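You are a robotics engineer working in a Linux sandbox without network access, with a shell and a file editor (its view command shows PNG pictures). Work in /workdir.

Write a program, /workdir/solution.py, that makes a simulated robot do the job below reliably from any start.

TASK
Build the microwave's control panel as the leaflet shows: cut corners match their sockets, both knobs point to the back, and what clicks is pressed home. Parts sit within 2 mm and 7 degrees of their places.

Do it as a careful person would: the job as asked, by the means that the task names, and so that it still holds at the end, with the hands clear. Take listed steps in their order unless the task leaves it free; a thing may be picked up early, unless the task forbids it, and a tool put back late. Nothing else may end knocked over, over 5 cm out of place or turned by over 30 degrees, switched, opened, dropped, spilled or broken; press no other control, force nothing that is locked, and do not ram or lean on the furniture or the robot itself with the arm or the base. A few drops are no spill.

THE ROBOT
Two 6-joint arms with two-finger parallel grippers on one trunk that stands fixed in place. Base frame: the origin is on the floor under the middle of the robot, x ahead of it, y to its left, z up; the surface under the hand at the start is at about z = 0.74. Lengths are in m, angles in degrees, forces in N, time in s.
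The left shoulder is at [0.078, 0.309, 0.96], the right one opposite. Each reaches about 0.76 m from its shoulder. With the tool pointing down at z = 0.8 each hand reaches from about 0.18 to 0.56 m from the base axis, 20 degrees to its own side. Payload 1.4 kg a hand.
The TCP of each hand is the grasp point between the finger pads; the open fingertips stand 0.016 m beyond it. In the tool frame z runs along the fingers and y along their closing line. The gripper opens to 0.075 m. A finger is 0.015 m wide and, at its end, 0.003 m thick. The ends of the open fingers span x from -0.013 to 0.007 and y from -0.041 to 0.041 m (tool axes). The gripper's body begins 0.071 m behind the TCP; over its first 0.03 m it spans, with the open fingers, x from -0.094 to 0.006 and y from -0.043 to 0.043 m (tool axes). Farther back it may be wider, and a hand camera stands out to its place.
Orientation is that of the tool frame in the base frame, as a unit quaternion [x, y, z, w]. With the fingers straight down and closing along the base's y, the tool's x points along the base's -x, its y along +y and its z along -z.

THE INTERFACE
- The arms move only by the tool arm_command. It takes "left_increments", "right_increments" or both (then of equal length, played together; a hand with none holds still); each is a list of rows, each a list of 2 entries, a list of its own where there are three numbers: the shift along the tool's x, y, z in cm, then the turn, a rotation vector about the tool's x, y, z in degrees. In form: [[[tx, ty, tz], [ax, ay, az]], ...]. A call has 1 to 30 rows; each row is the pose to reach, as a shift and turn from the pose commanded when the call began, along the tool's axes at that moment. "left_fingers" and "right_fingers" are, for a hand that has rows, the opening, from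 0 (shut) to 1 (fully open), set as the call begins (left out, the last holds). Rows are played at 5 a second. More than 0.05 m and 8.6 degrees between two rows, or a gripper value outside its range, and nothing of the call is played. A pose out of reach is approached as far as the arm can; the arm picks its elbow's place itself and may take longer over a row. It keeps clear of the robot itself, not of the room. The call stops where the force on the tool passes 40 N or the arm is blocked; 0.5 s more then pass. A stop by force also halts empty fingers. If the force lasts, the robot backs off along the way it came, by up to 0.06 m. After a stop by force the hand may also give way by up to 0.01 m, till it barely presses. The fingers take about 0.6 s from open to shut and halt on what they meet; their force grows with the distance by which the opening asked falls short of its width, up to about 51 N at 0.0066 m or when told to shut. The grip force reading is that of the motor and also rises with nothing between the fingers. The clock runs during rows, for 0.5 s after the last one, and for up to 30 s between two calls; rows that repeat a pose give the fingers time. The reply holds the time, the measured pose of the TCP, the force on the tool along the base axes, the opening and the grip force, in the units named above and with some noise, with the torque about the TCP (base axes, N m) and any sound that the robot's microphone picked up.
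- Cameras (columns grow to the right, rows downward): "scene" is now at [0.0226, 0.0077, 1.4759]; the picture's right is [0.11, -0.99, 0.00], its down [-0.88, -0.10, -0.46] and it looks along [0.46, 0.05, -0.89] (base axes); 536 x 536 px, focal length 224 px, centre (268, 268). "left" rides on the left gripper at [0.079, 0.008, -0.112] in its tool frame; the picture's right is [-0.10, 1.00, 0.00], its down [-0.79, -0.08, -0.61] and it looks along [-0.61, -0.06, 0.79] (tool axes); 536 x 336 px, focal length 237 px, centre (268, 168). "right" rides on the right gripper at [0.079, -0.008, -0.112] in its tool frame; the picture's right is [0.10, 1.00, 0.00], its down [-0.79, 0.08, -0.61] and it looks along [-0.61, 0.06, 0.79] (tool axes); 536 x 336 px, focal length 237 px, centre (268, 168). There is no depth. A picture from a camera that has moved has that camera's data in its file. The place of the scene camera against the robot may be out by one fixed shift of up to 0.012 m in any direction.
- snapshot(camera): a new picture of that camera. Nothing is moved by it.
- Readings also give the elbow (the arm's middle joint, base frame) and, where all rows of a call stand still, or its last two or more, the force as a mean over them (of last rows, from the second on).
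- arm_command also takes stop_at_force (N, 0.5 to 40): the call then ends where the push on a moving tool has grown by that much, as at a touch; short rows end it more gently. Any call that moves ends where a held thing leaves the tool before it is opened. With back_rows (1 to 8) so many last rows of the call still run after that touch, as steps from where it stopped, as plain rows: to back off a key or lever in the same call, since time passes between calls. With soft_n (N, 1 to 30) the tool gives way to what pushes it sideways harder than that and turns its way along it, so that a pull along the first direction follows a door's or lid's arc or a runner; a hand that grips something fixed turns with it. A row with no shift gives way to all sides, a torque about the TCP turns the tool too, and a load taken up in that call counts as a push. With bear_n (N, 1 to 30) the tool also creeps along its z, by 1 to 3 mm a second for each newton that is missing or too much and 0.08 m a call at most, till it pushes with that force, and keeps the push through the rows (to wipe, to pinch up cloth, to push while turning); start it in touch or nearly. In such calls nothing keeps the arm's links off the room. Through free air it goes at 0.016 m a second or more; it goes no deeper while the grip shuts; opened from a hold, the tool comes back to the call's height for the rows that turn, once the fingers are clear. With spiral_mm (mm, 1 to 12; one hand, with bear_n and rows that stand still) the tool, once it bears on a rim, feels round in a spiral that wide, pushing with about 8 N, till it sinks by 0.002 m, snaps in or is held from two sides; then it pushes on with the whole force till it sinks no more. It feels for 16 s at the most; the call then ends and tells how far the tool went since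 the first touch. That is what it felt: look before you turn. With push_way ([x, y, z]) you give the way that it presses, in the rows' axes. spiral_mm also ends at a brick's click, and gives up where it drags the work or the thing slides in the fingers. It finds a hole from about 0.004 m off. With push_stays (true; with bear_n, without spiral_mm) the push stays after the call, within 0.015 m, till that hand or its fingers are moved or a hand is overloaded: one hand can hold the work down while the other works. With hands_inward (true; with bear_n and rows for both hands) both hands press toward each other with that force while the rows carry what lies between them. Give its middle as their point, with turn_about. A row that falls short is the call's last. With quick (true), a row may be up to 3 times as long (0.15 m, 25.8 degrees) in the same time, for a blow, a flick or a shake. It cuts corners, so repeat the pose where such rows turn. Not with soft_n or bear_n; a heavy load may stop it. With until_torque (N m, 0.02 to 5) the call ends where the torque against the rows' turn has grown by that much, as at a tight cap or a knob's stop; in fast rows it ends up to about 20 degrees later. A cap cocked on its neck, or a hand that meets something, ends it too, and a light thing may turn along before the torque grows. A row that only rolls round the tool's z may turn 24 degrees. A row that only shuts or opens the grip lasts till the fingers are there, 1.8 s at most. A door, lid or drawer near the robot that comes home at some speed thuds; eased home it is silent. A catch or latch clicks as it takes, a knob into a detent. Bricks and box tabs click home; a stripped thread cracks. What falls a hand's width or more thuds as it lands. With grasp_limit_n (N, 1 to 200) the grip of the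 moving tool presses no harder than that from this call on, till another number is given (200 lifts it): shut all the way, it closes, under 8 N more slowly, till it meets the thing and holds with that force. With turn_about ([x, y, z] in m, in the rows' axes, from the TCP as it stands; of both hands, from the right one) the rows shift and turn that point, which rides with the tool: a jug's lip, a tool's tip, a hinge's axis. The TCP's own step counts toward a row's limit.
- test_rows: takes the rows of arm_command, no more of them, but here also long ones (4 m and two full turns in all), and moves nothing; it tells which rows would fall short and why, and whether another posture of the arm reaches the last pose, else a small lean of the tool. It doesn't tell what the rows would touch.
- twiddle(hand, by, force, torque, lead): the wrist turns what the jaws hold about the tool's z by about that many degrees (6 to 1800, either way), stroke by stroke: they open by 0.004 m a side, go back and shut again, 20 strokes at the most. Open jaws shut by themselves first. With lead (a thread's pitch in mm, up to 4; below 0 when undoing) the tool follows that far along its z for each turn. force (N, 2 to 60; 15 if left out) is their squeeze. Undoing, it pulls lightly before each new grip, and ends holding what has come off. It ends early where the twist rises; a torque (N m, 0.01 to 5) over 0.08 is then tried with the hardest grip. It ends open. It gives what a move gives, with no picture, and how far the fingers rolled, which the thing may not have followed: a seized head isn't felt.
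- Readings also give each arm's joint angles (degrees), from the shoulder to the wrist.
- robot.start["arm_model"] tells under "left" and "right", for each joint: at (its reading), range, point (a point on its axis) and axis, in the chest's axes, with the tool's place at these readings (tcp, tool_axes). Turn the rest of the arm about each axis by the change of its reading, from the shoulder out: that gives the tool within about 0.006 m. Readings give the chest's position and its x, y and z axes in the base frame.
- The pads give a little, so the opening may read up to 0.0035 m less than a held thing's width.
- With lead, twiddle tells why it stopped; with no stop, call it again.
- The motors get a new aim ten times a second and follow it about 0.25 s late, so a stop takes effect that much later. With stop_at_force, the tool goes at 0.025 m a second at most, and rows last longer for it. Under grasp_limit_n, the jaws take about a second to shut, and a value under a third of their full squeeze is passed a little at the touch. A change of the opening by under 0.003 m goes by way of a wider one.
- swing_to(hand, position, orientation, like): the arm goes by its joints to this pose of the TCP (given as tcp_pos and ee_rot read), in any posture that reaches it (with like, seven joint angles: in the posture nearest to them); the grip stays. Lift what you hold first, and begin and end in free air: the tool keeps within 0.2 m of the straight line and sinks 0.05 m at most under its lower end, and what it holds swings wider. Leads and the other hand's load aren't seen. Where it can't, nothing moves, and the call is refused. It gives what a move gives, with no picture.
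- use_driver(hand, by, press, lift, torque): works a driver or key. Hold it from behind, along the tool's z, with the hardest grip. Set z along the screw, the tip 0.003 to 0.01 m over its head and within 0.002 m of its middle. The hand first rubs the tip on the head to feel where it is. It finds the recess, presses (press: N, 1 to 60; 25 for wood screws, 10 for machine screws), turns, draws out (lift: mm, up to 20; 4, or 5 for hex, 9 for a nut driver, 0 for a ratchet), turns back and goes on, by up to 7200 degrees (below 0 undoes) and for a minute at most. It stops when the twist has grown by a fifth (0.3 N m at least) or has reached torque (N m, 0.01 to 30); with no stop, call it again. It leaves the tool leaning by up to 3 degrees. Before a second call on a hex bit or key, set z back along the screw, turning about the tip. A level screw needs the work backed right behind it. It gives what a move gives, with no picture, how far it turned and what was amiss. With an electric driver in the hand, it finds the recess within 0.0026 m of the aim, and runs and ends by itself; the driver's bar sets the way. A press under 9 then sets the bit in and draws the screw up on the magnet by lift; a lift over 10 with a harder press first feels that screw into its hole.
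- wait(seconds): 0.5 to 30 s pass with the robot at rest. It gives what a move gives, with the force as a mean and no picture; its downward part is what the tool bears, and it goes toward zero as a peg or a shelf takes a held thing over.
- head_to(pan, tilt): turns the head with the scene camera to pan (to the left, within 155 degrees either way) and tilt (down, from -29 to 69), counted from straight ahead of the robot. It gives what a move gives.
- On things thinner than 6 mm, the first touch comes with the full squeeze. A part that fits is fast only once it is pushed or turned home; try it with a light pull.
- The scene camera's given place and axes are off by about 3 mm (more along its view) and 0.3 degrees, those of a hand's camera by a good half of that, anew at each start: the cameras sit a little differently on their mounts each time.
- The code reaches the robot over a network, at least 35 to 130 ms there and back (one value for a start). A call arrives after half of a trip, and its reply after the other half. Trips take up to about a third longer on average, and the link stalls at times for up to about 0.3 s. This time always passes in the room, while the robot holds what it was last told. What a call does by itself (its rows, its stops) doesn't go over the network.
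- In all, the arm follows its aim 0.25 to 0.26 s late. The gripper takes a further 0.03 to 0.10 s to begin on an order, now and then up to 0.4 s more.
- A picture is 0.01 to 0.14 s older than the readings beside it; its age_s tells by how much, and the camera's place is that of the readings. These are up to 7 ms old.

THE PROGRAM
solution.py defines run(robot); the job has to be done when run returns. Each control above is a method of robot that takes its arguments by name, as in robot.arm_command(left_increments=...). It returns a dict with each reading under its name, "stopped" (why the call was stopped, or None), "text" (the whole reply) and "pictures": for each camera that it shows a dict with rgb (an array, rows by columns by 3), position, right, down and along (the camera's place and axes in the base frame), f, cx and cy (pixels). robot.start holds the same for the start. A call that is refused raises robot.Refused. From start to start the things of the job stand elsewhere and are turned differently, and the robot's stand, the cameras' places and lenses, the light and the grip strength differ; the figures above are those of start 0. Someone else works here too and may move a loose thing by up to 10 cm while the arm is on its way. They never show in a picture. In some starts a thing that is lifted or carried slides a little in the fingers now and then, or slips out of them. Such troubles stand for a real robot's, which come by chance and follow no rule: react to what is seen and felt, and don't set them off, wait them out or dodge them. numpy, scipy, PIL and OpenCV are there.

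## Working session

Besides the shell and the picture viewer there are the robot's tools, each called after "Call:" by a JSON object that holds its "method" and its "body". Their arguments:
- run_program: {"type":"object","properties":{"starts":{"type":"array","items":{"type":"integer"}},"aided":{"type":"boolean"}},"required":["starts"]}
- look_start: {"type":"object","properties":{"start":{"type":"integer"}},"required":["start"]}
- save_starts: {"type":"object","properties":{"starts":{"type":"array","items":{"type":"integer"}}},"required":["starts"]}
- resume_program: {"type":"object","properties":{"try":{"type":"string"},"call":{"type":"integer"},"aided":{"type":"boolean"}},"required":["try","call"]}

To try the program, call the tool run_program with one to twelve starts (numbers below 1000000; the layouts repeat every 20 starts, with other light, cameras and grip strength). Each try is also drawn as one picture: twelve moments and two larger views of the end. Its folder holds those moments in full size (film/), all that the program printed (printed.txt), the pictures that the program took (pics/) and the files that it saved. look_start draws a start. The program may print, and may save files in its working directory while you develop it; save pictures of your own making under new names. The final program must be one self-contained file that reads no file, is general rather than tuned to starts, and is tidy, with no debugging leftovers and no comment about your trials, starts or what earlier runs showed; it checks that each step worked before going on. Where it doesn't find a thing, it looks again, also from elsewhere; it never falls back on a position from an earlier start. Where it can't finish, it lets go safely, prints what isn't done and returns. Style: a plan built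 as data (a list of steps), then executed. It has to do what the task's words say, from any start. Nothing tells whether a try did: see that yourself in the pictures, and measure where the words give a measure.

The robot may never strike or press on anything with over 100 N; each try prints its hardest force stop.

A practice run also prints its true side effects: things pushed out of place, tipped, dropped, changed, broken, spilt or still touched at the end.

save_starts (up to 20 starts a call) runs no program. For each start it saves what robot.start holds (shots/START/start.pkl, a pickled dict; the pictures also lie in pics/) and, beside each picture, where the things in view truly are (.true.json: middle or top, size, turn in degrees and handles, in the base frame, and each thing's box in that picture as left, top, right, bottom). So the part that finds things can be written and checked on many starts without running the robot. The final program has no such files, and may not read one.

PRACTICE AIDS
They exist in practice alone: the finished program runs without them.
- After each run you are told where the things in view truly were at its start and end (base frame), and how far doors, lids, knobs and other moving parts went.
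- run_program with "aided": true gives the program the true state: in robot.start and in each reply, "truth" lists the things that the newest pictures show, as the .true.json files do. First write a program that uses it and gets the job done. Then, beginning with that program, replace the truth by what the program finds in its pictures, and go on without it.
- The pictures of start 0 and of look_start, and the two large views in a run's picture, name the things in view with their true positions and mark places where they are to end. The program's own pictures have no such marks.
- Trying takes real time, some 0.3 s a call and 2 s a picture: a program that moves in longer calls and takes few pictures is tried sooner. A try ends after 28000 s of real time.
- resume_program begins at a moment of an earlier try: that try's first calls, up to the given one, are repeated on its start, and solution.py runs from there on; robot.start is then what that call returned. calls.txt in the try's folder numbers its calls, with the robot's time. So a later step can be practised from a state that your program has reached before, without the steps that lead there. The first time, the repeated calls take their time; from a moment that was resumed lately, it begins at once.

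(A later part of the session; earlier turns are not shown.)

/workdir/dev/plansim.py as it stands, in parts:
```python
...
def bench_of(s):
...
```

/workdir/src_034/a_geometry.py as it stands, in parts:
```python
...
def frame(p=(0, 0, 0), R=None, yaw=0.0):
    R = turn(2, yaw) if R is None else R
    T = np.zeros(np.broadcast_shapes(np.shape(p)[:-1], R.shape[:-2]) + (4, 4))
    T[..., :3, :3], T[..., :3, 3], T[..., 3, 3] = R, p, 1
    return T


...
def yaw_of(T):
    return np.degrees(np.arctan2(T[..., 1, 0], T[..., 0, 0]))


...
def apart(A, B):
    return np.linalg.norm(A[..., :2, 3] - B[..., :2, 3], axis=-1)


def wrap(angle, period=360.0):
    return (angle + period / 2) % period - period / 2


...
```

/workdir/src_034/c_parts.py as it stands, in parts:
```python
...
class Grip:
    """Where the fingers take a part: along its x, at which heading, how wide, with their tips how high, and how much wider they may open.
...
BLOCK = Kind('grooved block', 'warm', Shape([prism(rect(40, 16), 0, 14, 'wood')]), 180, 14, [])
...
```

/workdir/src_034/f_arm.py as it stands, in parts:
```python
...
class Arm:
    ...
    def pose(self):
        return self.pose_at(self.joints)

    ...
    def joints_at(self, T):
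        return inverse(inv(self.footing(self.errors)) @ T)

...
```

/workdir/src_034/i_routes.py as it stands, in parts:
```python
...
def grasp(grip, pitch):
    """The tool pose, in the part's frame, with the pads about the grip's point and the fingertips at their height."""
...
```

```bash
cd /workdir && cat src/k_seating.py; cat build.sh
```

```text
# ---------------------------------------------------------------- seating parts

BESIDE_BOARD = np.array([0, -65, 48.0])


@dataclass(eq=False)
class Step:
    """One part of the leaflet.

    x: its place along the board; foot: its foot's height over the board when home; entry: that height when it first meets its seat;
    way: how it is brought in; press: where it is pressed till it clicks, if it does; plug: the size of what has to mate.
    """
    kind: Kind
    x: float
    foot: float
    entry: float
    way: callable
    press: tuple = None
    plug: tuple = None

    def seats(self, board):
        return board @ frame([self.x, 0, self.foot], yaw=np.arange(0, 360, self.kind.period))


def shove(pose, down=0.0, along=(0, 0), rows=2):
    """A stroke: the part goes to the pose while it is pressed down and pushed sideways."""
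    return rows, pose, np.array([*along, -down], float)


class Seating:
    """A held part over its seat. Poses and forces are given in the seat's frame."""

    def __init__(self, bench, hold, step, goal):
        self.bench, self.hold, self.arm, self.step, self.goal = bench, hold, hold.arm, step, goal
        self.mouth, self.view, self.clicks = step.entry - step.foot, None, clicks(bench)

    def tool(self, pose):
        return self.view.to_arm @ self.goal @ pose @ inv(self.arm.in_hand)

    @property
    def part(self):
        """Where the part is by the arm's readings."""
        return inv(self.view.to_arm @ self.goal) @ self.arm.pose @ self.arm.in_hand

    @property
    def miss(self):
        return gap(frame(), self.part)

    def look(self, learn=False):
        earlier, self.view = self.view, self.bench.look(self.arm, learn=learn)
        if earlier is not None and earlier.anchored and not self.view.anchored and not learn:
            self.view.to_arm, self.view.anchored = earlier.to_arm, True
        check_hold(self.bench, self.arm, self.view)
        note('  MISS', self.view.anchored, self.miss, truth_at(self.goal))  #D

    def hover(self, pose, within=1.5):
        for _ in range(3):
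            self.arm.settle(self.tool(pose), within / 1.5, 2.5)
            self.look()
            if apart(self.part, pose) + abs(np.radians(gap(pose, self.part)[5])) * self.step.kind.size[0] / 5 < within:
                break

    def work(self, *strokes):
        self.arm.work([(rows, self.tool(pose), self.goal[:3, :3] @ force) for rows, pose, force in strokes], foot_of(self.hold))
        note('   felt', strokes[-1][2], self.miss)  #D

    def land(self, pose, force):
        """Comes down by position, and pushes only once it must be in touch: a push into free air would carry the soft arm aside."""
        self.work(shove(raised(pose, 1)), shove(raised(pose, -2)), shove(raised(pose, -2), force))

    def lift_off(self):
        self.arm.relax()
        rise(self.arm, max(4, self.mouth + 6 - self.miss[2]))

    def gauge(self):
        """Corrects the part's distance from the camera, knowing that its foot rests on the seat's mouth."""
        part = self.part
        shift = sight_shift(part @ inv(self.arm.in_hand) @ self.arm.mount, raised(part, 8), self.mouth - part[2, 3])
        note('  gauge', -np.sign(shift[2]) * np.linalg.norm(shift))  #D
        if np.linalg.norm(shift) < 4.5:
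            self.arm.in_hand = self.arm.in_hand @ inv(part) @ frame(0.7 * shift) @ part

    def clicked(self):
        return clicks(self.bench) > self.clicks

    def is_in(self):
        miss = self.miss
        return -4 < miss[2] < 0.5 * self.mouth and np.hypot(*miss[:2]) < 3.5


def clicks(bench):
    """How many parts are clicked home, going by the sounds of those that went in and those that came out again."""
    return bench.sounds.count('snap') - bench.sounds.count('pop')


def corner_first(seating, sense, offset):
    """Dips one corner, slides it against the seat's walls and then stands the part up, so that errors of some mm don't matter."""
    step, arm, mouth = seating.step, seating.arm, seating.mouth
    plug = np.array(step.plug or step.kind.size[:2])
    corners = unit(disc(2, corners=8)) if step.kind.round else rect(2, 2)
    dip = 3.0 if step.kind.round else np.clip(0.11 * plug.min(), 1.5, 3.0)
    terrain = terrain_of(seating.bench, margin=1.0)

    def canted(corner, back, height=0.0):
        slope = np.degrees(np.arctan(np.minimum(dip / plug, 0.22))) * corner
        return nudge([*(-sense * back * corner), mouth + height, -slope[1], slope[0], 0])

    def awkwardness(corner):
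        tool = seating.tool(canted(corner, offset))
        squeeze = terrain.clearance(raised(inv(seating.view.to_arm) @ tool, 1), hand_points(arm.opening + 1.5)) < 0
        return 3 * squeeze + sense * unit(corner) @ inv(arm.in_hand)[:2, 0]

    corners = [corner for corner in corners if arm.leeway(seating.tool(canted(corner, offset, 6))) > 0]
    for corner in (4 * sorted(corners, key=awkwardness))[:4]:
        note(' way', corner)  #D
        along = sense * unit(corner)
        seating.hover(canted(corner, offset, 6))
        seating.land(canted(corner, offset), 2.2)
        for push in (1.0, 1.8, 2.6):
            seating.work(shove(canted(corner, -0.6, -2), 2.2, push * along, 3))
            if seating.miss[:2] @ along > 4:
                break
        else:
            seating.work(shove(frame([0, 0, mouth - 3]), 3, 1.5 * along, 4), shove(frame(), 6, rows=4), shove(frame(), 6),
                         shove(frame(), 2, rows=3))
        if seating.clicked():
            return True
        seating.look()
        if seating.is_in():
            return True
        if np.hypot(*seating.miss[:2]) < 6 and tilt_of(seating.part) < 4:
            seating.gauge()
        seating.lift_off()
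    return False


def into_socket(seating):
    return corner_first(seating, 1, 2.6)


def over_peg(seating):
    return corner_first(seating, -1, 1.7 if seating.step.kind.round else 2.0)


def onto_clips(seating):
    """Lays the fuse into the mouths of its clips, with the fingers between the two."""
    for _ in range(6):
        seating.hover(frame([0, 0, seating.mouth + 5]), 1.2)
        seating.land(frame([0, 0, seating.mouth]), 1.5)
        seating.arm.relax()
        seating.look()
        x, y, z = seating.miss[:3] - [0, 0, seating.mouth]
        note('NOTE lay', x, y, z)  #D
        if abs(x) < 1.3 and abs(y) < 3 and z < 4:
            return True
        seating.lift_off()
    return False


def onto_posts(seating):
    """Lowers the fascia over the shafts; once they are through, the pointed posts lead it on while it is wiggled and pressed."""
    def heights():
        return apply(seating.part, POSTS)[:, 2]

    seating.arm.glide(seating.tool(frame(BESIDE_BOARD * UP)))
    seating.arm.settle(seating.tool(frame([0, 0, 32])), 2, 3)
    wiggled = 0
    for aim in ((0, 0), (0, 0), *disc(2.2, corners=4), *disc(3.4, corners=6)):
        note(' way', aim)  #D
        seating.hover(frame([*aim, seating.mouth + 9]), 1.0)
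        seating.land(frame([*aim, seating.mouth + 1]), 1.0)
        seating.look()
        if heights().mean() < seating.mouth + 1.2:
            for force, twist in ((2.5, 0), (3.5, 0.4), (3.5, -0.4), (6, 0.4), (6, -0.4), (9, 0)):
                seating.work(shove(frame([0, 0, heights().mean() - 2], yaw=twist), force, rows=4))
                note('    ends', heights())  #D
                if heights().max() < 6.5:
                    return True
            seating.look()  #D
            wiggled += 1
        seating.lift_off()
        if wiggled == 2:
            break
    return False


def seat(bench, hold, step, goal):
    """Brings the held part into its seat and lets it go."""
    arm, seating = hold.arm, Seating(bench, hold, step, goal)
    note('SEAT', yaw_of(goal), 'pitch', np.degrees(np.arcsin(-hold.tool[2, 0])), 'heading', wrap(yaw_of(goal @ hold.tool) - 180), 'leeway', arm.leeway(goal @ hold.tool), 'tip', apply(hold.tool, PAD)[:, 2].min())  #D
    travel(arm, goal @ frame(BESIDE_BOARD if step.kind is FASCIA else [0, 0, seating.mouth + 16]) @ inv(arm.in_hand), terrain_of(bench))
    seating.look(learn=True)
    if not step.way(seating):
        raise Trouble(f'the {step.kind.name} does not go in')
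    for force in (13, 20) if step.press and step.kind is not FUSE else ():
        if not seating.clicked():
            seating.work(shove(frame(), force, rows=5), shove(frame(), force), shove(frame(), 2, rows=4))
    arm.held.fitted = True
    let_go(bench, hold, goal)


def hand_for(bench, tools, opening, terrain):
    """The arm that takes one of these tool poses most easily, and the index of that pose."""
    costs = np.array([strain(arm, raised(tools, 3), opening, terrain) + np.abs(gap(arm.pose, tools)[:, 3:]).sum(1) / 300
                      + (apart(arm.pose, tools) > 100) for arm in bench.arms])
    for side, i in np.column_stack(np.unravel_index(np.argsort(costs, None)[:8], costs.shape)):
        arm = bench.arms[side]
        make_way(bench, arm)
        if np.isfinite(costs[side, i]) and reachable(arm, tools[i], 20):
            return arm, i
    raise Trouble('no hand reaches there')


def poke(bench, thing, point, forces=(10, 17, 24)):
    """Presses on a part with the shut fingertips, harder and harder till something clicks."""
    headings = (-30, 0, 30) if thing.kind is FUSE else range(-90, 91, 30)
    tools = np.array([grasp(Grip(0, heading, 0, 0), pitch) for heading in headings for pitch in PITCHES])
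    tips = np.array([PAD[(PAD @ tool[2, :3]).argmin()] for tool in tools])
    tools = frame(apply(thing.pose, point) - apply(tools, tips[:, None])[:, 0]) @ tools
    arm, i = hand_for(bench, tools, 0, terrain_of(bench, margin=1.0))
    note('POKE', thing.kind.name, arm.side, 'pitch', np.degrees(np.arcsin(-tools[i][2, 0])), 'heading', wrap(yaw_of(tools[i]) - 180))  #D
    travel(arm, raised(tools[i], 22), terrain_of(bench), 0)
    tool, before = bench.look(arm, learn=False).to_arm @ tools[i], clicks(bench)
    proud = 4.7 if thing.kind is FUSE else 1.5
    arm.settle(raised(tool, proud + 5), 0.9, 2.5)
    try:
        arm.work([(3, raised(tool, proud - 3), 0 * UP), (2, raised(tool, proud - 3), -3 * UP)], tips[i])
        for force in forces:
            note('  poked', force, arm.pose[:3, 3] - tool[:3, 3])  #D
            if clicks(bench) > before or apart(arm.pose, tool) > 5:
                break
            arm.work([(5, tool, -force * UP), (1, tool, -force * UP)], tips[i])
        arm.relax()
    except Stopped:
        pass
    rise(arm, 30)


def centre_fuse(bench, fuse):
    """Shuts the fingers round the fuse's ends and its clips together, as low as the end stops allow, which sets it between them."""
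    tools = fuse.pose @ np.array([grasp(Grip(0, heading, 32, 1.9), pitch) for heading in (0, 180) for pitch in PITCHES])
    arm, i = hand_for(bench, tools, 43, terrain_of(bench, margin=1.0))
    note('NOTE centre')  #D
    travel(arm, raised(tools[i], 22), terrain_of(bench), 43)
    tool = bench.look(arm, learn=False).to_arm @ tools[i]
    for higher in (0, 1.1, 2.2, 3.3):
        arm.settle(raised(tool, higher), 1.5, 0.7)
        arm.relax()
        arm.grip(0)
        width = arm.opening
        note('NOTE width', arm.opening, arm.pose[2, 3] - tool[2, 3])  #D
        arm.grip(43)
        if width < 32.5:
            break
    rise(arm, 30)


def how_it_sits(bench, views, step, thing):
    """The pose of a part that has been let go in its seat, and the fit's support. It may lean, or lie on the seat's mouth."""
    kind, mouth = thing.kind, step.entry - step.foot
    if kind is FUSE:
        doubt, starts = spread(0.3, 2, 0.5, 3, 0.1, 1), [frame([0, y, z]) for y in (0, -3, 3) for z in (0, mouth)]
    else:
        leans = [(angle * x, angle * y) for angle in (9, 18, 30) for x, y in ((1, 0), (0, 1), (-1, 0), (0, -1)) if kind is not FASCIA]
        doubt = spread(0.7, 0.7, 1.5, 3, 3, 2)
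        starts = [frame(), frame([0, 0, mouth])] + [frame([0, 0, 6]) @ nudge([0, 0, 0, *lean, 0]) @ frame([0, 0, -6]) for lean in leans]
    found = []
    for start in starts:
        pose, known, supports = thing.pose @ start, doubt, []
        for view in views:
            fit = refine(view, view.pose, kind, pose, known, bench.around(view, thing), 2.5)
            pose, known = fit.pose, fit.doubt
            supports += [] if np.isnan(fit.support) else [fit.support]
        found.append((pose, np.mean(supports or 0)))
    bonus = 0.0 if kind is FUSE else 0.1
    pose, support = max(found, key=lambda entry: entry[1] + bonus * (entry is found[0]))
    note('  AFTER', kind.name, len(views), gap(thing.pose, pose), support, found[0][1], truth_at(thing.pose))  #D
    return pose, support


#!/bin/bash
# usage: build.sh main-file   (debug build)
cd /workdir; cat src/[a-w]_*.py dev/dbg.py "$@" > solution.py; python3 -c "import solution" 
```

```bash
cd /workdir && cat src/c_parts.py; sed -n 1,400p src/g_seeing.py
```

```text
# ---------------------------------------------------------------- the parts, the board and the hand


@dataclass
class Grip:
    """Where the fingers take a part: along its x, at which heading, how wide, with their tips how high, and how much wider they may open.

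    Some grips only serve to move the part on the table; these may stop short of its middle.
    """
    x: float
    heading: float
    width: float
    tip: float
    room: float = 20.0
    seats: bool = True
    short: float = 0.0


@dataclass(eq=False)
class Kind:
    """A sort of part. It looks the same when turned by its period, and the sides that the fingers hold end at its top.

    Its weight is given in N where it bends the arm.
    """
    name: str
    colour: str
    shape: Shape
    period: float
    top: float
    grips: list
    weight: float = 0.0

    def __post_init__(self):
        self.size = np.ptp(self.shape.corners, axis=0)
        self.round = any(grip.heading % 90 for grip in self.grips)


def box_grips(width, depth, tip):
    return [Grip(0, heading, width if heading % 180 else depth, tip) for heading in (-90, 0, 90, 180)]


def round_grips(diameter, tip):
    return [Grip(0, heading, diameter, tip) for heading in range(-150, 181, 30)]


def shafted(outline, paint):
    return Shape([prism(outline, 0, 15.9, paint), prism(disc(11.3), 15.9, 17.7, 'brass'), prism(disc(5.6), 15.9, 33.7, 'steel')])


def capped(base, shoulder, cap, height, paint, marks=()):
    return Shape([prism(base, 0, shoulder, paint), prism(cap, shoulder, height - 1.5, paint),
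                  prism(cap, height - 1.5, height, paint, grown(cap, -1.5)), *marks])


def knob(diameter):
    pointer = span(-1, 1, 0.13 * diameter, 0.45 * diameter)
    return Shape([prism(disc(diameter - 0.3, corners=32), 0, 16.9, 'white'), decal(pointer, 17.3, 'black')])


def fascia():
    def block(x0, x1, y0, y1, z0=13.2):
        return prism(span(x0, x1, y0, y1), z0, 16, 'fascia')

    solids, x = [block(-160, 160, -29.1, -27, 0), block(-160, 160, 27, 29.1, 0)], -160
    for at, width, depth in ((-114, 43.6, 19.7), (-44, 8, 8), (14, 8, 8), (74, 14.8, 20.7), (98, 14.8, 20.7), (126, 19.7, 27.8)):
        left, right = at - width / 2, at + width / 2
        solids += [block(x, left, -27, 27), block(left, right, depth / 2, 27), block(left, right, -27, -depth / 2)]
        x = right
    return Shape(solids + [block(x, 160, -27, 27)], 2.5, slender=True)


def fuse():
    lying = frame([0, 0, 3], turn(0, 90))
    return Shape([prism(disc(6), -10, 10, 'white', T=lying), prism(disc(6.2), 10, 16, 'steel', T=lying),
                  prism(disc(6.2), -16, -10, 'steel', T=lying)], 1.0)


def board():
    solids = [prism(rect(329.1, 67.3), -BOARD_TOP, -1.4, 'black'), prism(rect(319.2, 57.5), -1.4, 0, 'board')]
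    for x, outline in ((-114, rect(50, 28, 7)), (-74, rect(16, 22, 5)), (-44, rect(30, 34, 8)), (14, rect(42, 42, 10)),
                       (50, disc(16)), (74, rect(12, 20)), (98, rect(12, 20)), (126, rect(24, 34))):
        solids += ring(grown(outline, 0.67) + (x, 0), grown(outline, 2.6) + (x, 0), 0, RIM, 'cream')
    for x in POSTS[:, 0]:
        solids += [prism(disc(11.1, (x, 0)), 0, 7.5, 'cream'), prism(disc(6, (x, 0)), 7.5, 18, 'cream')]
    return Shape(solids, 2.5)


def fingers(opening, step=0.0):
    solids = []
    for side in (-1, 1):
        tip, middle, root = (span(x0, x1, side * (opening / 2 + y0), side * (opening / 2 + y1))
                             for x0, x1, y0, y1 in ((-7, 4.6, 0.4, 3.3), (-25.6, 6.9, -0.4, 6.9), (-73, 7.3, 6.2, 22.3)))
        solids += [prism(middle, -14, 16, 'black', tip), prism(root, -52, -14, 'black', middle)]
    return Shape(solids, step)


def palm(opening):
    half = opening / 2
    return Shape([prism(span(-100, 9, -max(48, half + 24), max(48, half + 24)), -110, -60, 'black')]
                 + [prism(span(-80, 8, side * (half + 4), side * (half + 24)), -60, -52, 'black') for side in (-1, 1)], 0)


BOARD_TOP, RIM, GROOVE = 16.6, 4.75, 12.0
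POSTS = np.array([(-151.0, 0, 0), (151.0, 0, 0)])
BOARD = board()
CLIPS = Shape([prism(span(-22.5, -13.5, side * 9.5, side * 15.5), 0, 11, 'steel') for side in (-1, 1)], 0)
BOLT_TABS = Shape([prism(rect(376, 26), -BOARD_TOP, -8, 'black')], 0)
ELBOW_ROOM = Shape([decal(span(-40, 190, -75, 75), 0.01, 'table')], 0)
STRIPES = [decal(rect(11, 1.5, at=(0, y)), 30.5, 'white') for y in (-4, 0, 4)]

FUSE = Kind('fuse', 'white', fuse(), 180, 6, [Grip(0, heading, 32, 0.8, seats=False) for heading in (0, 180)]
            + [Grip(0, heading, 6, 0.5) for heading in (-90, 90)])
BLOCK = Kind('grooved block', 'warm', Shape([prism(rect(40, 16), 0, 14, 'wood')]), 180, 14, [])
BUZZER = Kind('buzzer', 'dark', Shape([prism(disc(15.7, corners=24), 0, 12.9, 'black'), decal(disc(3, corners=8), 12.9, 'steel')], 1.0),
              30, 13, round_grips(16, 6.5))
RELAY = Kind('relay', 'warm', Shape([prism(rect(16, 22, 5.1), 0, 16.1, 'orange')], 1.0), 360, 16, box_grips(16, 22, 7.5))
DISPLAY = Kind('display module', 'blue', Shape([prism(rect(49.7, 27.7, 7), 0, 16.7, 'blue'), decal(rect(38, 16), 16.7, 'black')]),
               360, 17, box_grips(50, 28, 7.5))
TIMER = Kind('timer', 'warm', shafted(rect(42, 42, 10), 'zinc'), 360, 16, box_grips(42, 42, 7.5))
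SELECTOR = Kind('selector', 'warm', shafted(rect(30, 34, 8), 'brown'), 360, 16, box_grips(30, 34, 7.5))
SWITCH = Kind('microswitch', 'dark', Shape([prism(rect(11.9, 19.9), 0, 13.1, 'black'), prism(rect(4, 6), 13.1, 15.5, 'white')], 1.0),
              180, 13, box_grips(12, 20, 6.5))
PLUNGER = Kind('door plunger', 'dark', capped(rect(24, 34), 17.6, rect(18.7, 26.7), 30.5, 'black', STRIPES), 180, 18, box_grips(24, 34, 8))
START_KEY, STOP_KEY = (Kind(f'{name} keycap', paint, capped(rect(16.8, 24.8), 8.3, rect(13.5, 19.6), 21.6, paint), 180, 21,
                            box_grips(13.7, 19.8, 12)) for name, paint in (('start', 'green'), ('stop', 'red')))
FASCIA = Kind('fascia', 'white', fascia(), 360, 16, [Grip(x, heading, 58, 5) for x in (-30, 0, 30) for heading in (0, 180)]
              + [Grip(x, heading, width, 9.5, 11, False) for x, width in ((98.8, 34.8), (-147.9, 24.2), (147.9, 24.2)) for heading in (-90, 90)], 1.2)
BEZEL = Kind('bezel', 'dark', Shape(ring(rect(42.8, 18.3), rect(51.8, 27.8), 3.1, 11.2, 'black') + [prism(rect(42.8, 18.3), 0, 3.4, 'pane')]),
             180, 11, box_grips(52, 28, 4.8))
SMALL_KNOB = Kind('small knob', 'white', knob(28), 360, 17, round_grips(28, 5))
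LARGE_KNOB = Kind('large knob', 'white', knob(38), 360, 17, round_grips(38, 5))
KNOBS, KEYS = (SMALL_KNOB, LARGE_KNOB), (START_KEY, STOP_KEY)
PANEL = Shape(BOARD.solids[:2] + [(low + 7.5 * UP, high + 7.5 * UP, paint) for low, high, paint in FASCIA.shape.solids], 2.5)
KINDS = (FUSE, BLOCK, BUZZER, RELAY, DISPLAY, TIMER, SELECTOR, SWITCH, PLUNGER, START_KEY, STOP_KEY, FASCIA, BEZEL, SMALL_KNOB, LARGE_KNOB)


@dataclass(eq=False)
class Thing:
    """A part in the world, with how well and from how far it was last seen, and the holds that were tried on it.

    It is askew if it does not stand flat on the table.
    """
    kind: Kind
    pose: np.ndarray
    score: float = 1.0
    distance: float = 0.0
    fitted: bool = False
    askew: bool = False
    tried: tuple = ()


# ---------------------------------------------------------------- finding things in pictures

WORK_AREA = np.array([[175.0, -640.0], [815.0, 640.0]])


class Colours:
    """Sorts the pixels that show the free table, or something on it, by how they differ from the table around them.

    A white sheet that runs out over the table's back edge is the leaflet, and is left out.
    """

    def __init__(self, view, hidden):
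        self.view = view
        grid = np.stack(np.meshgrid(*(np.arange(n, dtype='f4') for n in view.size)), -1)
        ground = view.ground(grid, 15.0)[..., :2]
        self.open = ((ground > WORK_AREA[0]) & (ground < WORK_AREA[1])).all(-1) & ~view.cover(view.blockers + hidden, 3)
        soft = cv2.GaussianBlur(view.tone, (0, 0), 0.7)
        bluish = self.open & (soft[..., 1] < np.percentile(soft[self.open][:, 1] if self.open.any() else 0, 30) + 0.1)
        usual = np.median(soft[bluish], 0) if bluish.any() else tone(RGB[0])
        plain = (self.open & (np.abs(soft - usual) < [0.6, 0.12, 0.06]).all(-1)).astype('f4')[..., None]
        table = ((cv2.blur(soft * plain, (61, 61)) + 0.03 * usual) / (cv2.blur(plain, (61, 61))[..., None] + 0.03))
        light, warm, green = np.moveaxis(soft - table, -1, 0)
        neutral = (warm < 0.4) & (np.abs(green) < 0.3)
        classes = dict(red=green < -0.25, green=green > 0.42, warm=(warm > 0.36) & (green > -0.25) & (green < 0.3),
                       blue=warm < -0.25, white=neutral & (warm > 0.1) & (light > 0.03),
                       dark=neutral & (light < -0.1) & ((warm > 0.11) | (light < -0.75)))
        for contour in cv2.findContours((classes['white'] & self.open).astype('u1'), cv2.RETR_EXTERNAL, cv2.CHAIN_APPROX_NONE)[0]:
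            if (ground[contour[:, 0, 1], contour[:, 0, 0], 0] > WORK_AREA[1, 0] - 12).sum() > 40:
                self.open = cv2.drawContours(self.open.astype('u1'), [contour], 0, 0, cv2.FILLED) > 0
        self.classes = {name: mask & self.open for name, mask in classes.items()}
        self.filled = self.open & (np.any(list(classes.values()), 0) | (warm > 0.12))
        across_fuse = cv2.morphologyEx(self.classes['warm'].astype('u1'), cv2.MORPH_CLOSE, np.ones((11, 11), 'u1')) > 0
        self.classes['warm'] |= across_fuse & self.open & (self.filled | (light > 0.1))

    def blobs(self, colour):
        """The pixels of each patch of that colour, with its holes filled."""
        mask = cv2.morphologyEx(self.classes[colour].astype('u1'), cv2.MORPH_OPEN, np.ones((2, 2), 'u1'), anchor=(0, 0))
        mask = cv2.morphologyEx(mask, cv2.MORPH_CLOSE, np.ones((3, 3), 'u1'))
        for contour in cv2.findContours(mask, cv2.RETR_EXTERNAL, cv2.CHAIN_APPROX_SIMPLE)[0]:
            if cv2.contourArea(contour) > 14:
                patch = cv2.drawContours(np.zeros_like(mask), [contour], 0, 1, cv2.FILLED)
                yield np.argwhere(patch)[:, ::-1].astype(float)

    def agreement(self, kind, pose, blob=None):
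        """The share of the part's outline that is in the open, and how well that share is filled; with a blob, by that alone and with bare table round it."""
        outline = self.view.cover([(kind.shape, inv(self.view.pose) @ pose)])
        uv = self.view.pixel(apply(pose, kind.shape.corners))
        seen = outline & self.open
        shown = seen.sum() / max(1, outline.sum()) * self.view.inside(uv, 0).mean()
        if not seen.any():
            return 0.0, 0.0
        inner = cv2.erode(seen.astype('u1'), np.ones((3, 3), 'u1')) > 0
        match = self.filled[inner if inner.any() else seen].mean()
        if blob is not None:
            near, far = (cv2.dilate(outline.astype('u1'), np.ones((n, n), 'u1')) > 0 for n in (5, 9))
            fringe = far & ~near & self.open
            match *= near[blob[:, 1].astype(int), blob[:, 0].astype(int)].mean() * (1 - (self.filled & fringe).sum() / max(1, fringe.sum()))
        return shown, match


def best_placings(colours, kind, poses, shifts):
    """For each pose, its shift along the table at which the picture changes colour most as the part's edges would make it."""
    view, found = colours.view, []
    scale = np.array([0.7, 1.2, 1.2], 'f4')
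    blur = max(0.8, 1.0 * view.focus / np.linalg.norm(poses[0][:3, 3] - view.pose[:3, 3]))
    soft = cv2.GaussianBlur(np.dstack([view.tone, colours.open.astype('f4')]), (0, 0), blur * 0.7)
    for pose in poses:
        edges = Edges(view, kind.shape, inv(view.pose) @ pose, margin=-400)
        chosen = np.flatnonzero(edges.painted)
        chosen = chosen[::len(chosen) // 130 + 1]
        if len(chosen) < 8:
            continue
        paints, normal = edges.paints[:, chosen], edges.normal[chosen]
        way = unit((tone(RGB)[paints[1]] - tone(RGB)[paints[0]]) * scale) * scale
        uv = view.project(edges.P[chosen] + (shifts @ view.pose[:3, :3])[:, None])
        after, before = sample(soft, uv + blur * normal), sample(soft, uv - blur * normal)
        step = np.tanh(((after - before)[..., :3] * way).sum(2) / 0.25)
        score = np.where(view.inside(uv) & (np.minimum(after, before)[..., 3] > 0.9), step - 0.15, 0).mean(1)
        found.append((score.max(), frame(shifts[score.argmax()]) @ pose))
    return [pose for _, pose in sorted(found, key=lambda entry: -entry[0])]


def refit(view, kind, pose, blockers=(), reaches=(3, 2)):
    """Fits a part that stands level, near that pose and at its height."""
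    prior = knowledge(4, 4, 0.4, 0.2, 0.2, 8)
    fit = fit_edges(view, kind.shape, inv(view.pose) @ pose, prior, blockers, reaches)
    if kind in KNOBS:
        fit = fit_edges(view, kind.shape, by_pointer(view, kind, fit.pose), prior, blockers, reaches)
        fit.pose = by_pointer(view, kind, fit.pose, 10)
    fit.pose = view.pose @ fit.pose
    return fit


def by_pointer(view, kind, T, within=180):
    """A knob's pose before the camera, turned along the dark line on its top; the line need not quite meet the middle."""
    line = np.array([(0, share * kind.size[0], kind.size[2]) for share in np.linspace(0.17, 0.42, 14)])

    def darkness(poses):
        left, middle, right = (sample(view.tone, view.project(apply(poses, line + [x, 0, 0])))[..., 0] for x in (-2, 0, 2))
        return np.minimum(left, right) - middle, (left + right) / 2 - middle

    turned = T @ frame(yaw=np.arange(-within, within, 2.0))
    T = turned[np.median(darkness(turned)[0], 1).argmax()]
    yaws, offsets, _ = lattice(np.arange(-9, 9, 0.5), np.arange(-1.5, 1.51, 0.1), [0]).T
    score = darkness(T @ frame(yaw=yaws) @ frame(np.outer(offsets, [1, 0, 0])))[1].mean(1)
    weights = np.exp(60 * score / max(score.max(), 0.05) - 0.5 * (offsets / 0.5) ** 2)
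    return T @ frame(yaw=weights @ yaws / weights.sum())


def recognise(view, kind, pose, blockers=()):
    """Fits a part near a known pose by its edges alone, as glare can wash out its colour, and tries which way round it lies."""
    edges = Edges(view, kind.shape, inv(view.pose) @ pose, view.blockers + list(blockers))
    if len(edges.uv) < 12:
        return Fit(pose, None)
    shifts = lattice(np.arange(-12, 12.1, 1.0), np.arange(-12, 12.1, 1.0), [0])
    uv = view.project(edges.P + (shifts @ view.pose[:3, :3])[:, None])
    soft = cv2.GaussianBlur(view.tone, (0, 0), 0.8)
    score = np.tanh(np.linalg.norm(sample(soft, uv + 1.2 * edges.normal) - sample(soft, uv - 1.2 * edges.normal), axis=2) / 0.25).mean(1)
    starts = [pose, *frame(shifts[score.argmax()]) @ pose @ frame(yaw=np.array([0, -7, 7] if kind is not FASCIA else [0]))]
    best = max((refit(view, kind, start, blockers, (4, 3, 2)) for start in starts), key=lambda fit: fit.support)
    if kind in KNOBS:
        return best
    others = [refit(view, kind, best.pose @ frame(yaw=yaw), blockers) for yaw in range(90, int(kind.period), 90)]
    note('  recognise', kind.name, gap(pose, best.pose), best.support, [o.support for o in others])  #D
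    return max([best, *others], key=lambda fit: fit.support + 0.02 * (fit is best))


def match(colours, kind, blob, height=0.0):
    """The best reading of a blob as a part of that kind standing at that height, or None."""
    view = colours.view
    waist = height + 0.6 * min(kind.size[2], 22)
    points = view.ground(blob, waist)
    middle = np.r_[points[:, :2].mean(0), height]
    outline = np.argwhere(view.cover([(kind.shape, inv(view.pose) @ frame(middle))]))[:, ::-1]
    if not len(outline) or not (0.05 if kind is FASCIA else 0.22) < len(blob) / len(outline) < (4 if kind in (FASCIA, FUSE) else 2.3):
        return None
    middle[:2] += (middle[:2] - view.ground(outline, waist)[:, :2].mean(0)).clip(-6, 6)
    sight = middle - view.pose[:3, 3]
    axis = np.degrees(np.arctan2(sight[1], sight[0]))
    along, across, yaws = np.arange(-16, 11, 2.0), np.arange(-7.5, 8, 1.5), np.arange(0, kind.period, 360 if kind.round else 12)
    if kind is FASCIA:
        values, vectors = np.linalg.eigh(np.cov(points[:, :2].T))
        if values[1] < 15 ** 2:
            return None
        axis = np.degrees(np.arctan2(*vectors[::-1, 1]))
        (x, y), sides, angle = cv2.minAreaRect(points[:, :2].astype('f4'))
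        axis = angle + 90 * round(wrap(axis - angle, 180) / 90)
        spare = max(15, 175 - max(sides) / 2)
        middle, along, across = np.array([x, y, height]), np.arange(-spare, spare, 3), np.arange(-15, 16, 2.5)
        yaws = np.add.outer([0, 180], [-3, -1.5, 0, 1.5, 3]).ravel() + axis
    shifts = apply(frame(yaw=axis), [(x, y, 0) for x in along for y in across])
    best = None
    for pose in best_placings(colours, kind, frame(middle, yaw=yaws), shifts)[:3]:
        fit = refit(view, kind, pose)
        shown, agreement = colours.agreement(kind, fit.pose, blob)
        score = fit.support * agreement * min(1, shown / (0.45 if kind is FASCIA else 0.8))
        if best is None or score > best.score:
            best = Thing(kind, fit.pose, score, np.linalg.norm(fit.pose[:3, 3] - view.pose[:3, 3]))
    return best


class Bench:
    """What is known of the table: the arms' calibration, the board's place and the parts."""

    def __init__(self, robot):
        self.robot, self.sounds = robot, []
        self.arms = [Arm(robot, side, self.sounds) for side in ('left', 'right')]
        self.board, self.board_sigmas, self.covariance = None, (30, 30, 5), None
        self.things, self.missed, self.silent = [], {}, []
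        self.rng = np.random.default_rng(0)

    def loose(self):
        return [thing for thing in self.things if not thing.fitted and all(arm.held is not thing for arm in self.arms)]

    def lacks(self, kind):
        """How many parts of that kind are still to be fitted."""
        return 1 + (kind is SWITCH) - sum(thing.kind is kind for thing in self.things if thing not in self.loose())

    def forget(self, thing, near):
        """Strikes a thing off the list, noting where to look for it."""
        self.things.remove(thing)
        self.missed[thing.kind] = near

    def place_of(self, thing):
        return next((arm.pose @ arm.in_hand for arm in self.arms if arm.held is thing), thing.pose)

    def in_the_way(self, view, things):
        return [(thing.kind.shape, inv(view.pose) @ self.place_of(thing)) for thing in things]

    def around(self, view, thing):
        """What may hide some of a thing in that view: the board and the thing's neighbours."""
        place = self.place_of(thing)
        others = [other for other in self.things if other is not thing and apart(self.place_of(other), place) < 90 + other.kind.size[0] / 2]
        return self.in_the_way(view, others) + [(shape, inv(view.pose) @ self.board) for shape in (BOARD, CLIPS) if apart(place, self.board) < 200]

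    def look(self, arm, anchor=True, learn=True):
        """A picture from that arm's camera, posed by the board where it shows and else by the arm's readings."""
        picture = self.robot.snapshot(camera=arm.side)
        trace_truth(picture)  #D
        hand = inv(arm.mount)
        view = View(picture['pictures'][arm.side], arm.pose @ arm.mount, [(fingers(arm.opening), hand), (palm(arm.opening), hand)])
        if self.board is None:
            self.board = self.spot_board(view)
        view.anchored = anchor and self.board is not None and self.anchor(arm, view, learn)
        view.to_arm = arm.pose @ arm.mount @ inv(view.pose)
        if not any(other.sightings for other in self.arms):
            self.board = None
        trace_view(self, arm, view)  #D
        return view

    def find_mount(self, arm):
        """Corrects the camera's given place on the hand by where it sees the fingers."""
        picture = self.robot.snapshot(camera=arm.side)['pictures'][arm.side]
        DBG['calls'] += 1  #D
        hand, shape = inv(arm.given_mount), fingers(arm.opening, 1.5)
        view = View(picture, arm.pose @ arm.given_mount, [(palm(arm.opening), hand)])
        prior = carry_over(hand).T @ knowledge(1.5, 1.5, 3, 0.2, 0.2, 0.2) @ carry_over(hand)
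        near = search_edges(view, shape, hand, np.linalg.inv(prior), self.rng)
        fit = fit_edges(view, shape, near, prior, reaches=(5, 3, 2.5), expected=hand, by_paint=True)
        note('mount', arm.side, gap(arm.given_mount, inv(fit.pose)), fit.support)  #D
        if fit.support > 0.55:
            arm.given_mount = inv(fit.pose)
        return fit.support > 0.55

    @staticmethod
    def spot_board(view):
        """A first guess at the board's place, from a green patch of its size."""
        green = cv2.morphologyEx((view.tone[..., 2] > 0.3).astype('u1'), cv2.MORPH_CLOSE, np.ones((7, 7), 'u1'))
        for contour in sorted(cv2.findContours(green, cv2.RETR_EXTERNAL, cv2.CHAIN_APPROX_NONE)[0], key=cv2.contourArea)[:-4:-1]:
            (x, y), sides, angle = cv2.minAreaRect(view.ground(contour[:, 0], BOARD_TOP)[:, :2].astype('f4'))
            if 260 < max(sides) < 400 and 35 < min(sides) < 110:
                return frame([x, y, BOARD_TOP], yaw=wrap(angle + 90 * (sides[1] > sides[0]) + 90, 180) - 90)
        return None

    def doubt(self, arm):
        """The covariance of a nudge of the arm's camera, as its calibration has it."""
        first = len(ERROR_SIGMAS) * self.arms.index(arm)
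        own = slice(first, first + len(ERROR_SIGMAS))
        spread = np.diag(ERROR_SIGMAS ** 2) if self.covariance is None else self.covariance[own, own]
        J = gap(arm.pose @ arm.mount, arm.camera_for(arm.q, arm.aim, arm.errors + 1e-3 * np.eye(len(ERROR_SIGMAS)))) / 1e-3
        return 2 * J.T @ spread @ J + np.diag([1, 1, 1, 0.25, 0.25, 0.25]) ** 2

    def anchor(self, arm, view, learn):
        T = inv(view.pose) @ self.board
        lids = [thing for thing in self.things if thing.fitted and thing.kind is FASCIA]
        shape = PANEL if lids else BOARD
        blockers = self.in_the_way(view, [thing for thing in self.things if thing not in lids and apart(self.place_of(thing), self.board) < 260])
        edges = Edges(view, shape, T, view.blockers + blockers)
        if len(edges.uv) < 100 or np.median(edges.P[:, 2]) > 400:
            return False
        across = carry_over(inv(T))
        spread = across @ self.doubt(arm) @ across.T
        if not any(other.sightings for other in self.arms):
            spread = np.diag([12, 12, 15, 4, 4, 3]) ** 2
        elif not arm.sightings:
            spread += np.diag([15, 15, 0, 0, 0, 3]) ** 2
        vague = np.median((edges.J @ spread * edges.J).sum(1)) > 2.5 ** 2
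        for attempt in range(5 if vague else 2):
            near = search_edges(view, shape, T, spread * (1 if vague else 4), self.rng, blockers) if vague or attempt else T
            fit = fit_edges(view, shape, near, np.linalg.inv(spread), blockers, (4, 3, 2.5) if vague else (4, 2.5), T, True)
            if fit.support > (0.55 if vague or attempt else 0.45):
                break
        else:
            note('no anchor', arm.side, fit.support, fit.count)  #D
            return False
        note('anchor', arm.side, len(arm.sightings), attempt, fit.support, fit.count, gap(arm.pose, self.board @ inv(fit.pose) @ inv(arm.mount)))  #D
        if learn and not lids and (not arm.sightings or np.abs(arm.q - arm.sightings[-1][0]).max() > 6):
            across = carry_over(fit.pose)
            spread = across @ np.linalg.inv(fit.information + 1e-3 * np.eye(6)) @ across.T + np.diag([0.3, 0.3, 0.3, 0.1, 0.1, 0.1]) ** 2
            arm.sightings.append((arm.q, arm.aim, inv(fit.pose), np.linalg.inv(np.linalg.cholesky(spread))))
            del arm.sightings[12:-30]
            self.board, self.covariance = calibrate(self.arms, self.board, self.board_sigmas, 4 if len(arm.sightings) < 6 else 1)
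        view.pose = self.board @ inv(fit.pose)
        return True

    def colours(self, view):
        busy = [thing for thing in self.things if thing not in self.loose()]
        T = inv(view.pose) @ self.board
        return Colours(view, [(BOARD, T), (BOLT_TABS, T)] + self.in_the_way(view, busy))

    def survey(self, view):
        """Brings the list of loose things up to date."""
        colours = self.colours(view)
        eye = view.pose[:3, 3]
        for thing in self.loose():
            if not self.lacks(thing.kind):
                thing.score = min(thing.score, 0.3)
            if np.linalg.norm(thing.pose[:3, 3] - eye) < 1.3 * max(thing.distance, 300):
                shown, filled = colours.agreement(thing.kind, thing.pose)
                if shown > (0.3 if thing.kind is FASCIA else 0.7) and filled < (0.6 if thing.kind is FASCIA else 0.2):
                    note('gone', thing.kind.name, thing.pose[:2, 3])  #D
                    self.forget(thing, thing.pose)
        known, found = self.loose(), []
        for colour in colours.classes:
            for blob in colours.blobs(colour):
                spot = frame(view.ground(blob.mean(0), 10.0))
                distance = np.linalg.norm(spot[:3, 3] - eye)
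                there = [thing for thing in known if covers(thing, spot, 8)]
                if distance > 560 or any(thing.score > 0.72 and thing.distance < 1.35 * distance for thing in there):
                    continue
                readings = [match(colours, kind, blob) for kind in KINDS if kind.colour == colour and self.lacks(kind)]
                best = max(filter(None, readings), key=lambda thing: thing.score, default=None)
                if best is not None and best.score > 0.42 and (np.abs(best.pose[:2, 3] - WORK_AREA.mean(0)) < np.ptp(WORK_AREA, axis=0) / 2 - 8).all():
                    note('  saw', best.kind.name, best.pose[:2, 3], yaw_of(best.pose), best.distance, [r.score for r in readings if r])  #D
                    found.append(best)
        found.sort(key=lambda thing: -thing.score * thing.kind.size[:2].prod() ** 0.2)
        kept = []
        for thing in found:
            if not any(clash(thing, other) for other in kept) and self.enter(thing):
                kept.append(thing)
                if thing.kind is BLOCK:
                    kept += self.find_fuse(view, thing)
        return colours

    def enter(self, new):
        """Takes a sighting into the list, unless a better one stands in its place."""
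        rivals = [thing for thing in self.loose() if clash(thing, new)]
        if any(worth(thing) > worth(new) for thing in rivals):
            return False
        self.things = [thing for thing in self.things if thing not in rivals] + [new]
        return True

    def find_fuse(self, view, block):
        fit = refit(view, FUSE, level(block.pose, block.pose[2, 3] + GROOVE))
        note('  fuse', fit.support, gap(block.pose, fit.pose))  #D
        self.things = [thing for thing in self.things if thing.fitted or thing.kind is not FUSE or apart(thing.pose, block.pose) > 30
                       or thing not in self.loose()]
        if fit.support < 0.45 or not self.lacks(FUSE):
            return []
        self.things.append(Thing(FUSE, fit.pose, block.score, block.distance))
        return self.things[-1:]


def worth(thing):
    return thing.score * thing.kind.size[:2].prod() ** 0.15 / max(thing.distance, 200) ** 0.7


def covers(thing, spot, margin):
    return (np.abs((inv(thing.pose) @ spot)[:2, 3]) < thing.kind.size[:2] / 2 + margin).all()


def clash(a, b):
    if {a.kind, b.kind} == {FUSE, BLOCK} and abs(a.pose[2, 3] - b.pose[2, 3]) > GROOVE / 2:
        return False
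    return covers(a, b.pose, b.kind.size[:2].min() / 2 - 3) and covers(b, a.pose, a.kind.size[:2].max() / 2)\
        or covers(b, a.pose, a.kind.size[:2].min() / 2 - 3) and covers(a, b.pose, b.kind.size[:2].max() / 2)
```

```bash
cd /workdir && cat dev/far.py | head -50; cat dev/plansim.py | head -60; cat src/a_geometry.py | sed -n 1,104p
```

```text
import sys; sys.path.insert(0,'/workdir/dev')
from plansim import *
b=bench_of(9)
th=next(t for t in b.things if t.kind is LARGE_KNOB); print(th.pose[:3,3],yaw_of(th.pose))
arm=b.arms[1]; print(arm.root[:3,3])
g=Ground(b,th.kind,others_than(b,th))
toward=np.degrees(np.arctan2(*(th.pose-arm.root)[1::-1,3])); print('toward',toward)
for tip in (8,11.5,13):
  for short in (0,5,7.6,10):
    out=[]
    for pitch in (50,53,55,57,59,61):
        T=frame(th.pose[:3,3])@grasp(Grip(0,toward,38,tip,short=short),pitch)
        P=apply(T,PAD); far=(P[P[:,2]<16]-th.pose[:3,3])@turn(2,toward)[:,0]
        out.append(f"p{pitch} lee {arm.leeway(T):5.1f}/{arm.leeway(raised(T,30)):5.1f} cam {g.table.clearance(T,HAND_POINTS):4.1f} far {far.max():4.1f}")
    print(tip,short,' | '.join(out))
for t in b.things: print(t.kind.name,t.pose[:2,3].round(),round(float(yaw_of(t.pose))))
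import sys,pickle,json,glob,time
sys.path.insert(0,'/workdir')
from solution import *
class R: pass
NAMES={'power selector':SELECTOR,'clockwork timer':TIMER,'stop keycap':STOP_KEY,'start keycap':START_KEY,'door plunger':PLUNGER,'display module':DISPLAY,'relay':RELAY,'buzzer':BUZZER,'line fuse':FUSE,'microswitch':SWITCH,'fascia':FASCIA,'display bezel':BEZEL,'small knob':SMALL_KNOB,'large knob':LARGE_KNOB,'grooved block':BLOCK}
def layout(s):
    d={}
    for f in glob.glob(f'/workdir/shots/{s}/pics/*.true.json'):
        j=json.load(open(f))
        for t in j.get('things',[]): d[(t['name'],round(t['centre'][0],2),round(t['centre'][1],2))]=t
    return list(d.values())
def bench_of(s):
    r=R(); r.start=pickle.load(open(f'/workdir/shots/{s}/start.pkl','rb'))
    b=Bench(r); p=r.start['pictures']['scene']
    v=View(p,frame(1000*np.array(p['position'])-[0,0,740],np.c_[p['right'],p['down'],p['along']]))
    g=np.argwhere(v.tone[...,2]>0.3)[:,::-1]; P=v.ground(g,16)[:,:2]; P=P[(P[:,0]>440)&(P[:,0]<610)&(abs(P[:,1])<320)]
    m=np.median(P,0); P=P[(abs(P-m)<[40,190]).all(1)]; m=(np.percentile(P,2,axis=0)+np.percentile(P,98,axis=0))/2
    b.board=frame([*m,BOARD_TOP],yaw=-90)
    b.things=[Thing(NAMES[t['name']],frame([t['centre'][0]*1000,t['centre'][1]*1000,12*(t['name']=='line fuse')],yaw=t['yaw'])) for t in layout(s) if t['name'] in NAMES]
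    return b

if __name__=='__main__':
    os.chdir('/tmp'); seed=int(sys.argv[1])
    for s in map(int,sys.argv[2:]):
        b=bench_of(s); out=[]; t0=time.time(); rng=np.random.default_rng(seed*100+s)
        for a in b.arms: a.errors[:6]=rng.normal(0,2,6)*(seed>0)
        for step in PLAN:
            kind=step.kind; seats=step.seats(b.board)
            th=next((t for t in b.loose() if t.kind is kind),None)
            if th is None:
                b.things.append(Thing(kind,seats[0],fitted=True)); continue
            r=Routes(b,kind,others_than(b,th),seats); p=r.picks(th)
            c=p[0][0] if p else np.inf
            if c>2.6 or kind is FUSE: out.append(f"{kind.name[-6:]} {c:.1f} {th.pose[:2,3].astype(int)}"+(f" short {p[0][1].grip.short:.0f} tip {p[0][1].grip.tip} p{np.degrees(np.arcsin(-p[0][1].tool[2,0])):.0f}" if p else ""))
            b.things.remove(th); b.things.append(Thing(kind,seats[0],fitted=True))
        print(s,b.board[:2,3].round(),out,round(time.time()-t0),flush=True)
"""Builds the microwave's control panel with two arms and their hand cameras.

Lengths are in mm and angles in degrees. The world frame is the base frame, lowered to the table top.
A pose is a 4 x 4 matrix. A part's frame has its origin under the part's middle; on the finished panel
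its x runs from left to right and its y points to the back.
"""
import re
from contextlib import suppress
from dataclasses import dataclass, replace

import cv2
import numpy as np
from scipy.spatial.transform import Rotation

# ---------------------------------------------------------------- geometry

UP = np.array([0.0, 0.0, 1.0])


def rot(vector):
    return Rotation.from_rotvec(np.reshape(vector, (-1, 3)), degrees=True).as_matrix().reshape(np.shape(vector) + (3,))


def turn(axis, angle):
    """Rotations about the x, y or z axis (0, 1, 2); the angle may be an array."""
    angle = np.radians(angle)
    R = np.zeros(np.shape(angle) + (3, 3))
    i, j = (axis + 1) % 3, (axis + 2) % 3
    R[..., axis, axis] = 1
    R[..., i, i] = R[..., j, j] = np.cos(angle)
    R[..., j, i] = np.sin(angle)
    R[..., i, j] = -R[..., j, i]
    return R


def frame(p=(0, 0, 0), R=None, yaw=0.0):
    R = turn(2, yaw) if R is None else R
    T = np.zeros(np.broadcast_shapes(np.shape(p)[:-1], R.shape[:-2]) + (4, 4))
    T[..., :3, :3], T[..., :3, 3], T[..., 3, 3] = R, p, 1
    return T


def inv(T):
    R = np.swapaxes(T[..., :3, :3], -1, -2)
    return frame(-(R @ T[..., :3, 3:])[..., 0], R)


def apply(T, X):
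    X = np.asarray(X, float)
    return X @ np.swapaxes(T[..., :3, :3], -1, -2) + (T[..., None, :3, 3] if X.ndim > 1 else T[..., :3, 3])


def nudge(d):
    """The pose for a shift and a rotation vector."""
    d = np.asarray(d, float)
    return frame(d[..., :3], rot(d[..., 3:]))


def gap(A, B):
    """The shift and rotation vector from pose A to pose B, along A's axes."""
    D = inv(A) @ B
    vector = Rotation.from_matrix(D[..., :3, :3].reshape(-1, 3, 3)).as_rotvec(degrees=True)
    return np.concatenate([D[..., :3, 3], vector.reshape(D.shape[:-2] + (3,))], -1)


def carry_over(T):
    """The matrix that turns a small nudge of the frame T into the same motion as a nudge of its parent frame."""
    R = T[:3, :3]
    return np.block([[R, np.radians(np.cross(T[:3, 3], R.T).T)], [np.zeros((3, 3)), R]])


def raised(T, height):
    return frame(np.multiply.outer(height, UP)) @ T


def yaw_of(T):
    return np.degrees(np.arctan2(T[..., 1, 0], T[..., 0, 0]))


def tilt_of(T):
    return np.degrees(np.arccos(np.clip(T[..., 2, 2], -1, 1)))


def level(T, z=0.0):
    return frame([T[0, 3], T[1, 3], z], yaw=yaw_of(T))


def apart(A, B):
    return np.linalg.norm(A[..., :2, 3] - B[..., :2, 3], axis=-1)


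def wrap(angle, period=360.0):
    return (angle + period / 2) % period - period / 2


def unit(v):
    return v / np.maximum(np.linalg.norm(v, axis=-1, keepdims=True), 1e-9)


def pointing(heading, pitch):
    """Tool axes with the fingers down, the camera looking along the heading and the fingers lifted toward it by the pitch."""
    return turn(2, heading) @ turn(1, 180 - np.asarray(pitch, float))
```

```bash
cd /workdir && cat > dev/far2.py <<'E'
import sys; sys.path.insert(0,'/workdir/dev')
from plansim import *
for s in range(20):
    b=bench_of(s); out=[]
    for th in b.things:
        if th.kind is BLOCK: continue
        arm=min(b.arms,key=lambda a:apart(a.root,th.pose)); r=apart(arm.root,th.pose)
        if r>650:
            toward=np.degrees(np.arctan2(*(th.pose-arm.root)[1::-1,3]))
            e=[arm.joints_at(frame(th.pose[:3,3])@grasp(Grip(0,toward,38,th.kind.grips[0].tip),p))[2] for p in (48,53,57)]
            out.append(f"{th.kind.name[-7:]} {th.pose[:2,3].astype(int)} r{r:.0f} dyaw{wrap(yaw_of(th.pose)-toward,90):.0f} e{np.round(e).astype(int)}")
    print(s,out)
E
OMP_NUM_THREADS=1 python3 dev/far2.py
```

```text
0 [' keycap [683  11] r686 dyaw10 e[33 49 57]', 'bezel [ 754 -238] r697 dyaw16 e[14 40 50]']
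1 ['elector [739 310] r679 dyaw2 e[41 54 61]']
2 []
3 ['buzzer [678  64] r662 dyaw15 e[55 64 70]']
4 []
5 []
6 []
7 []
8 []
9 ['ge knob [ 783 -246] r725 dyaw21 e[14 14 14]']
10 [' keycap [ 704 -157] r660 dyaw39 e[56 65 71]']
11 []
12 []
13 []
14 ['relay [726 365] r669 dyaw16 e[49 60 66]']
15 ['fascia [709 -46] r697 dyaw-33 e[14 40 49]']
16 []
17 ['oswitch [ 739 -157] r694 dyaw10 e[14 43 52]']
18 []
19 ['plunger [ 744 -329] r685 dyaw30 e[36 50 58]', ' module [764 272] r704 dyaw23 e[14 31 44]']
```

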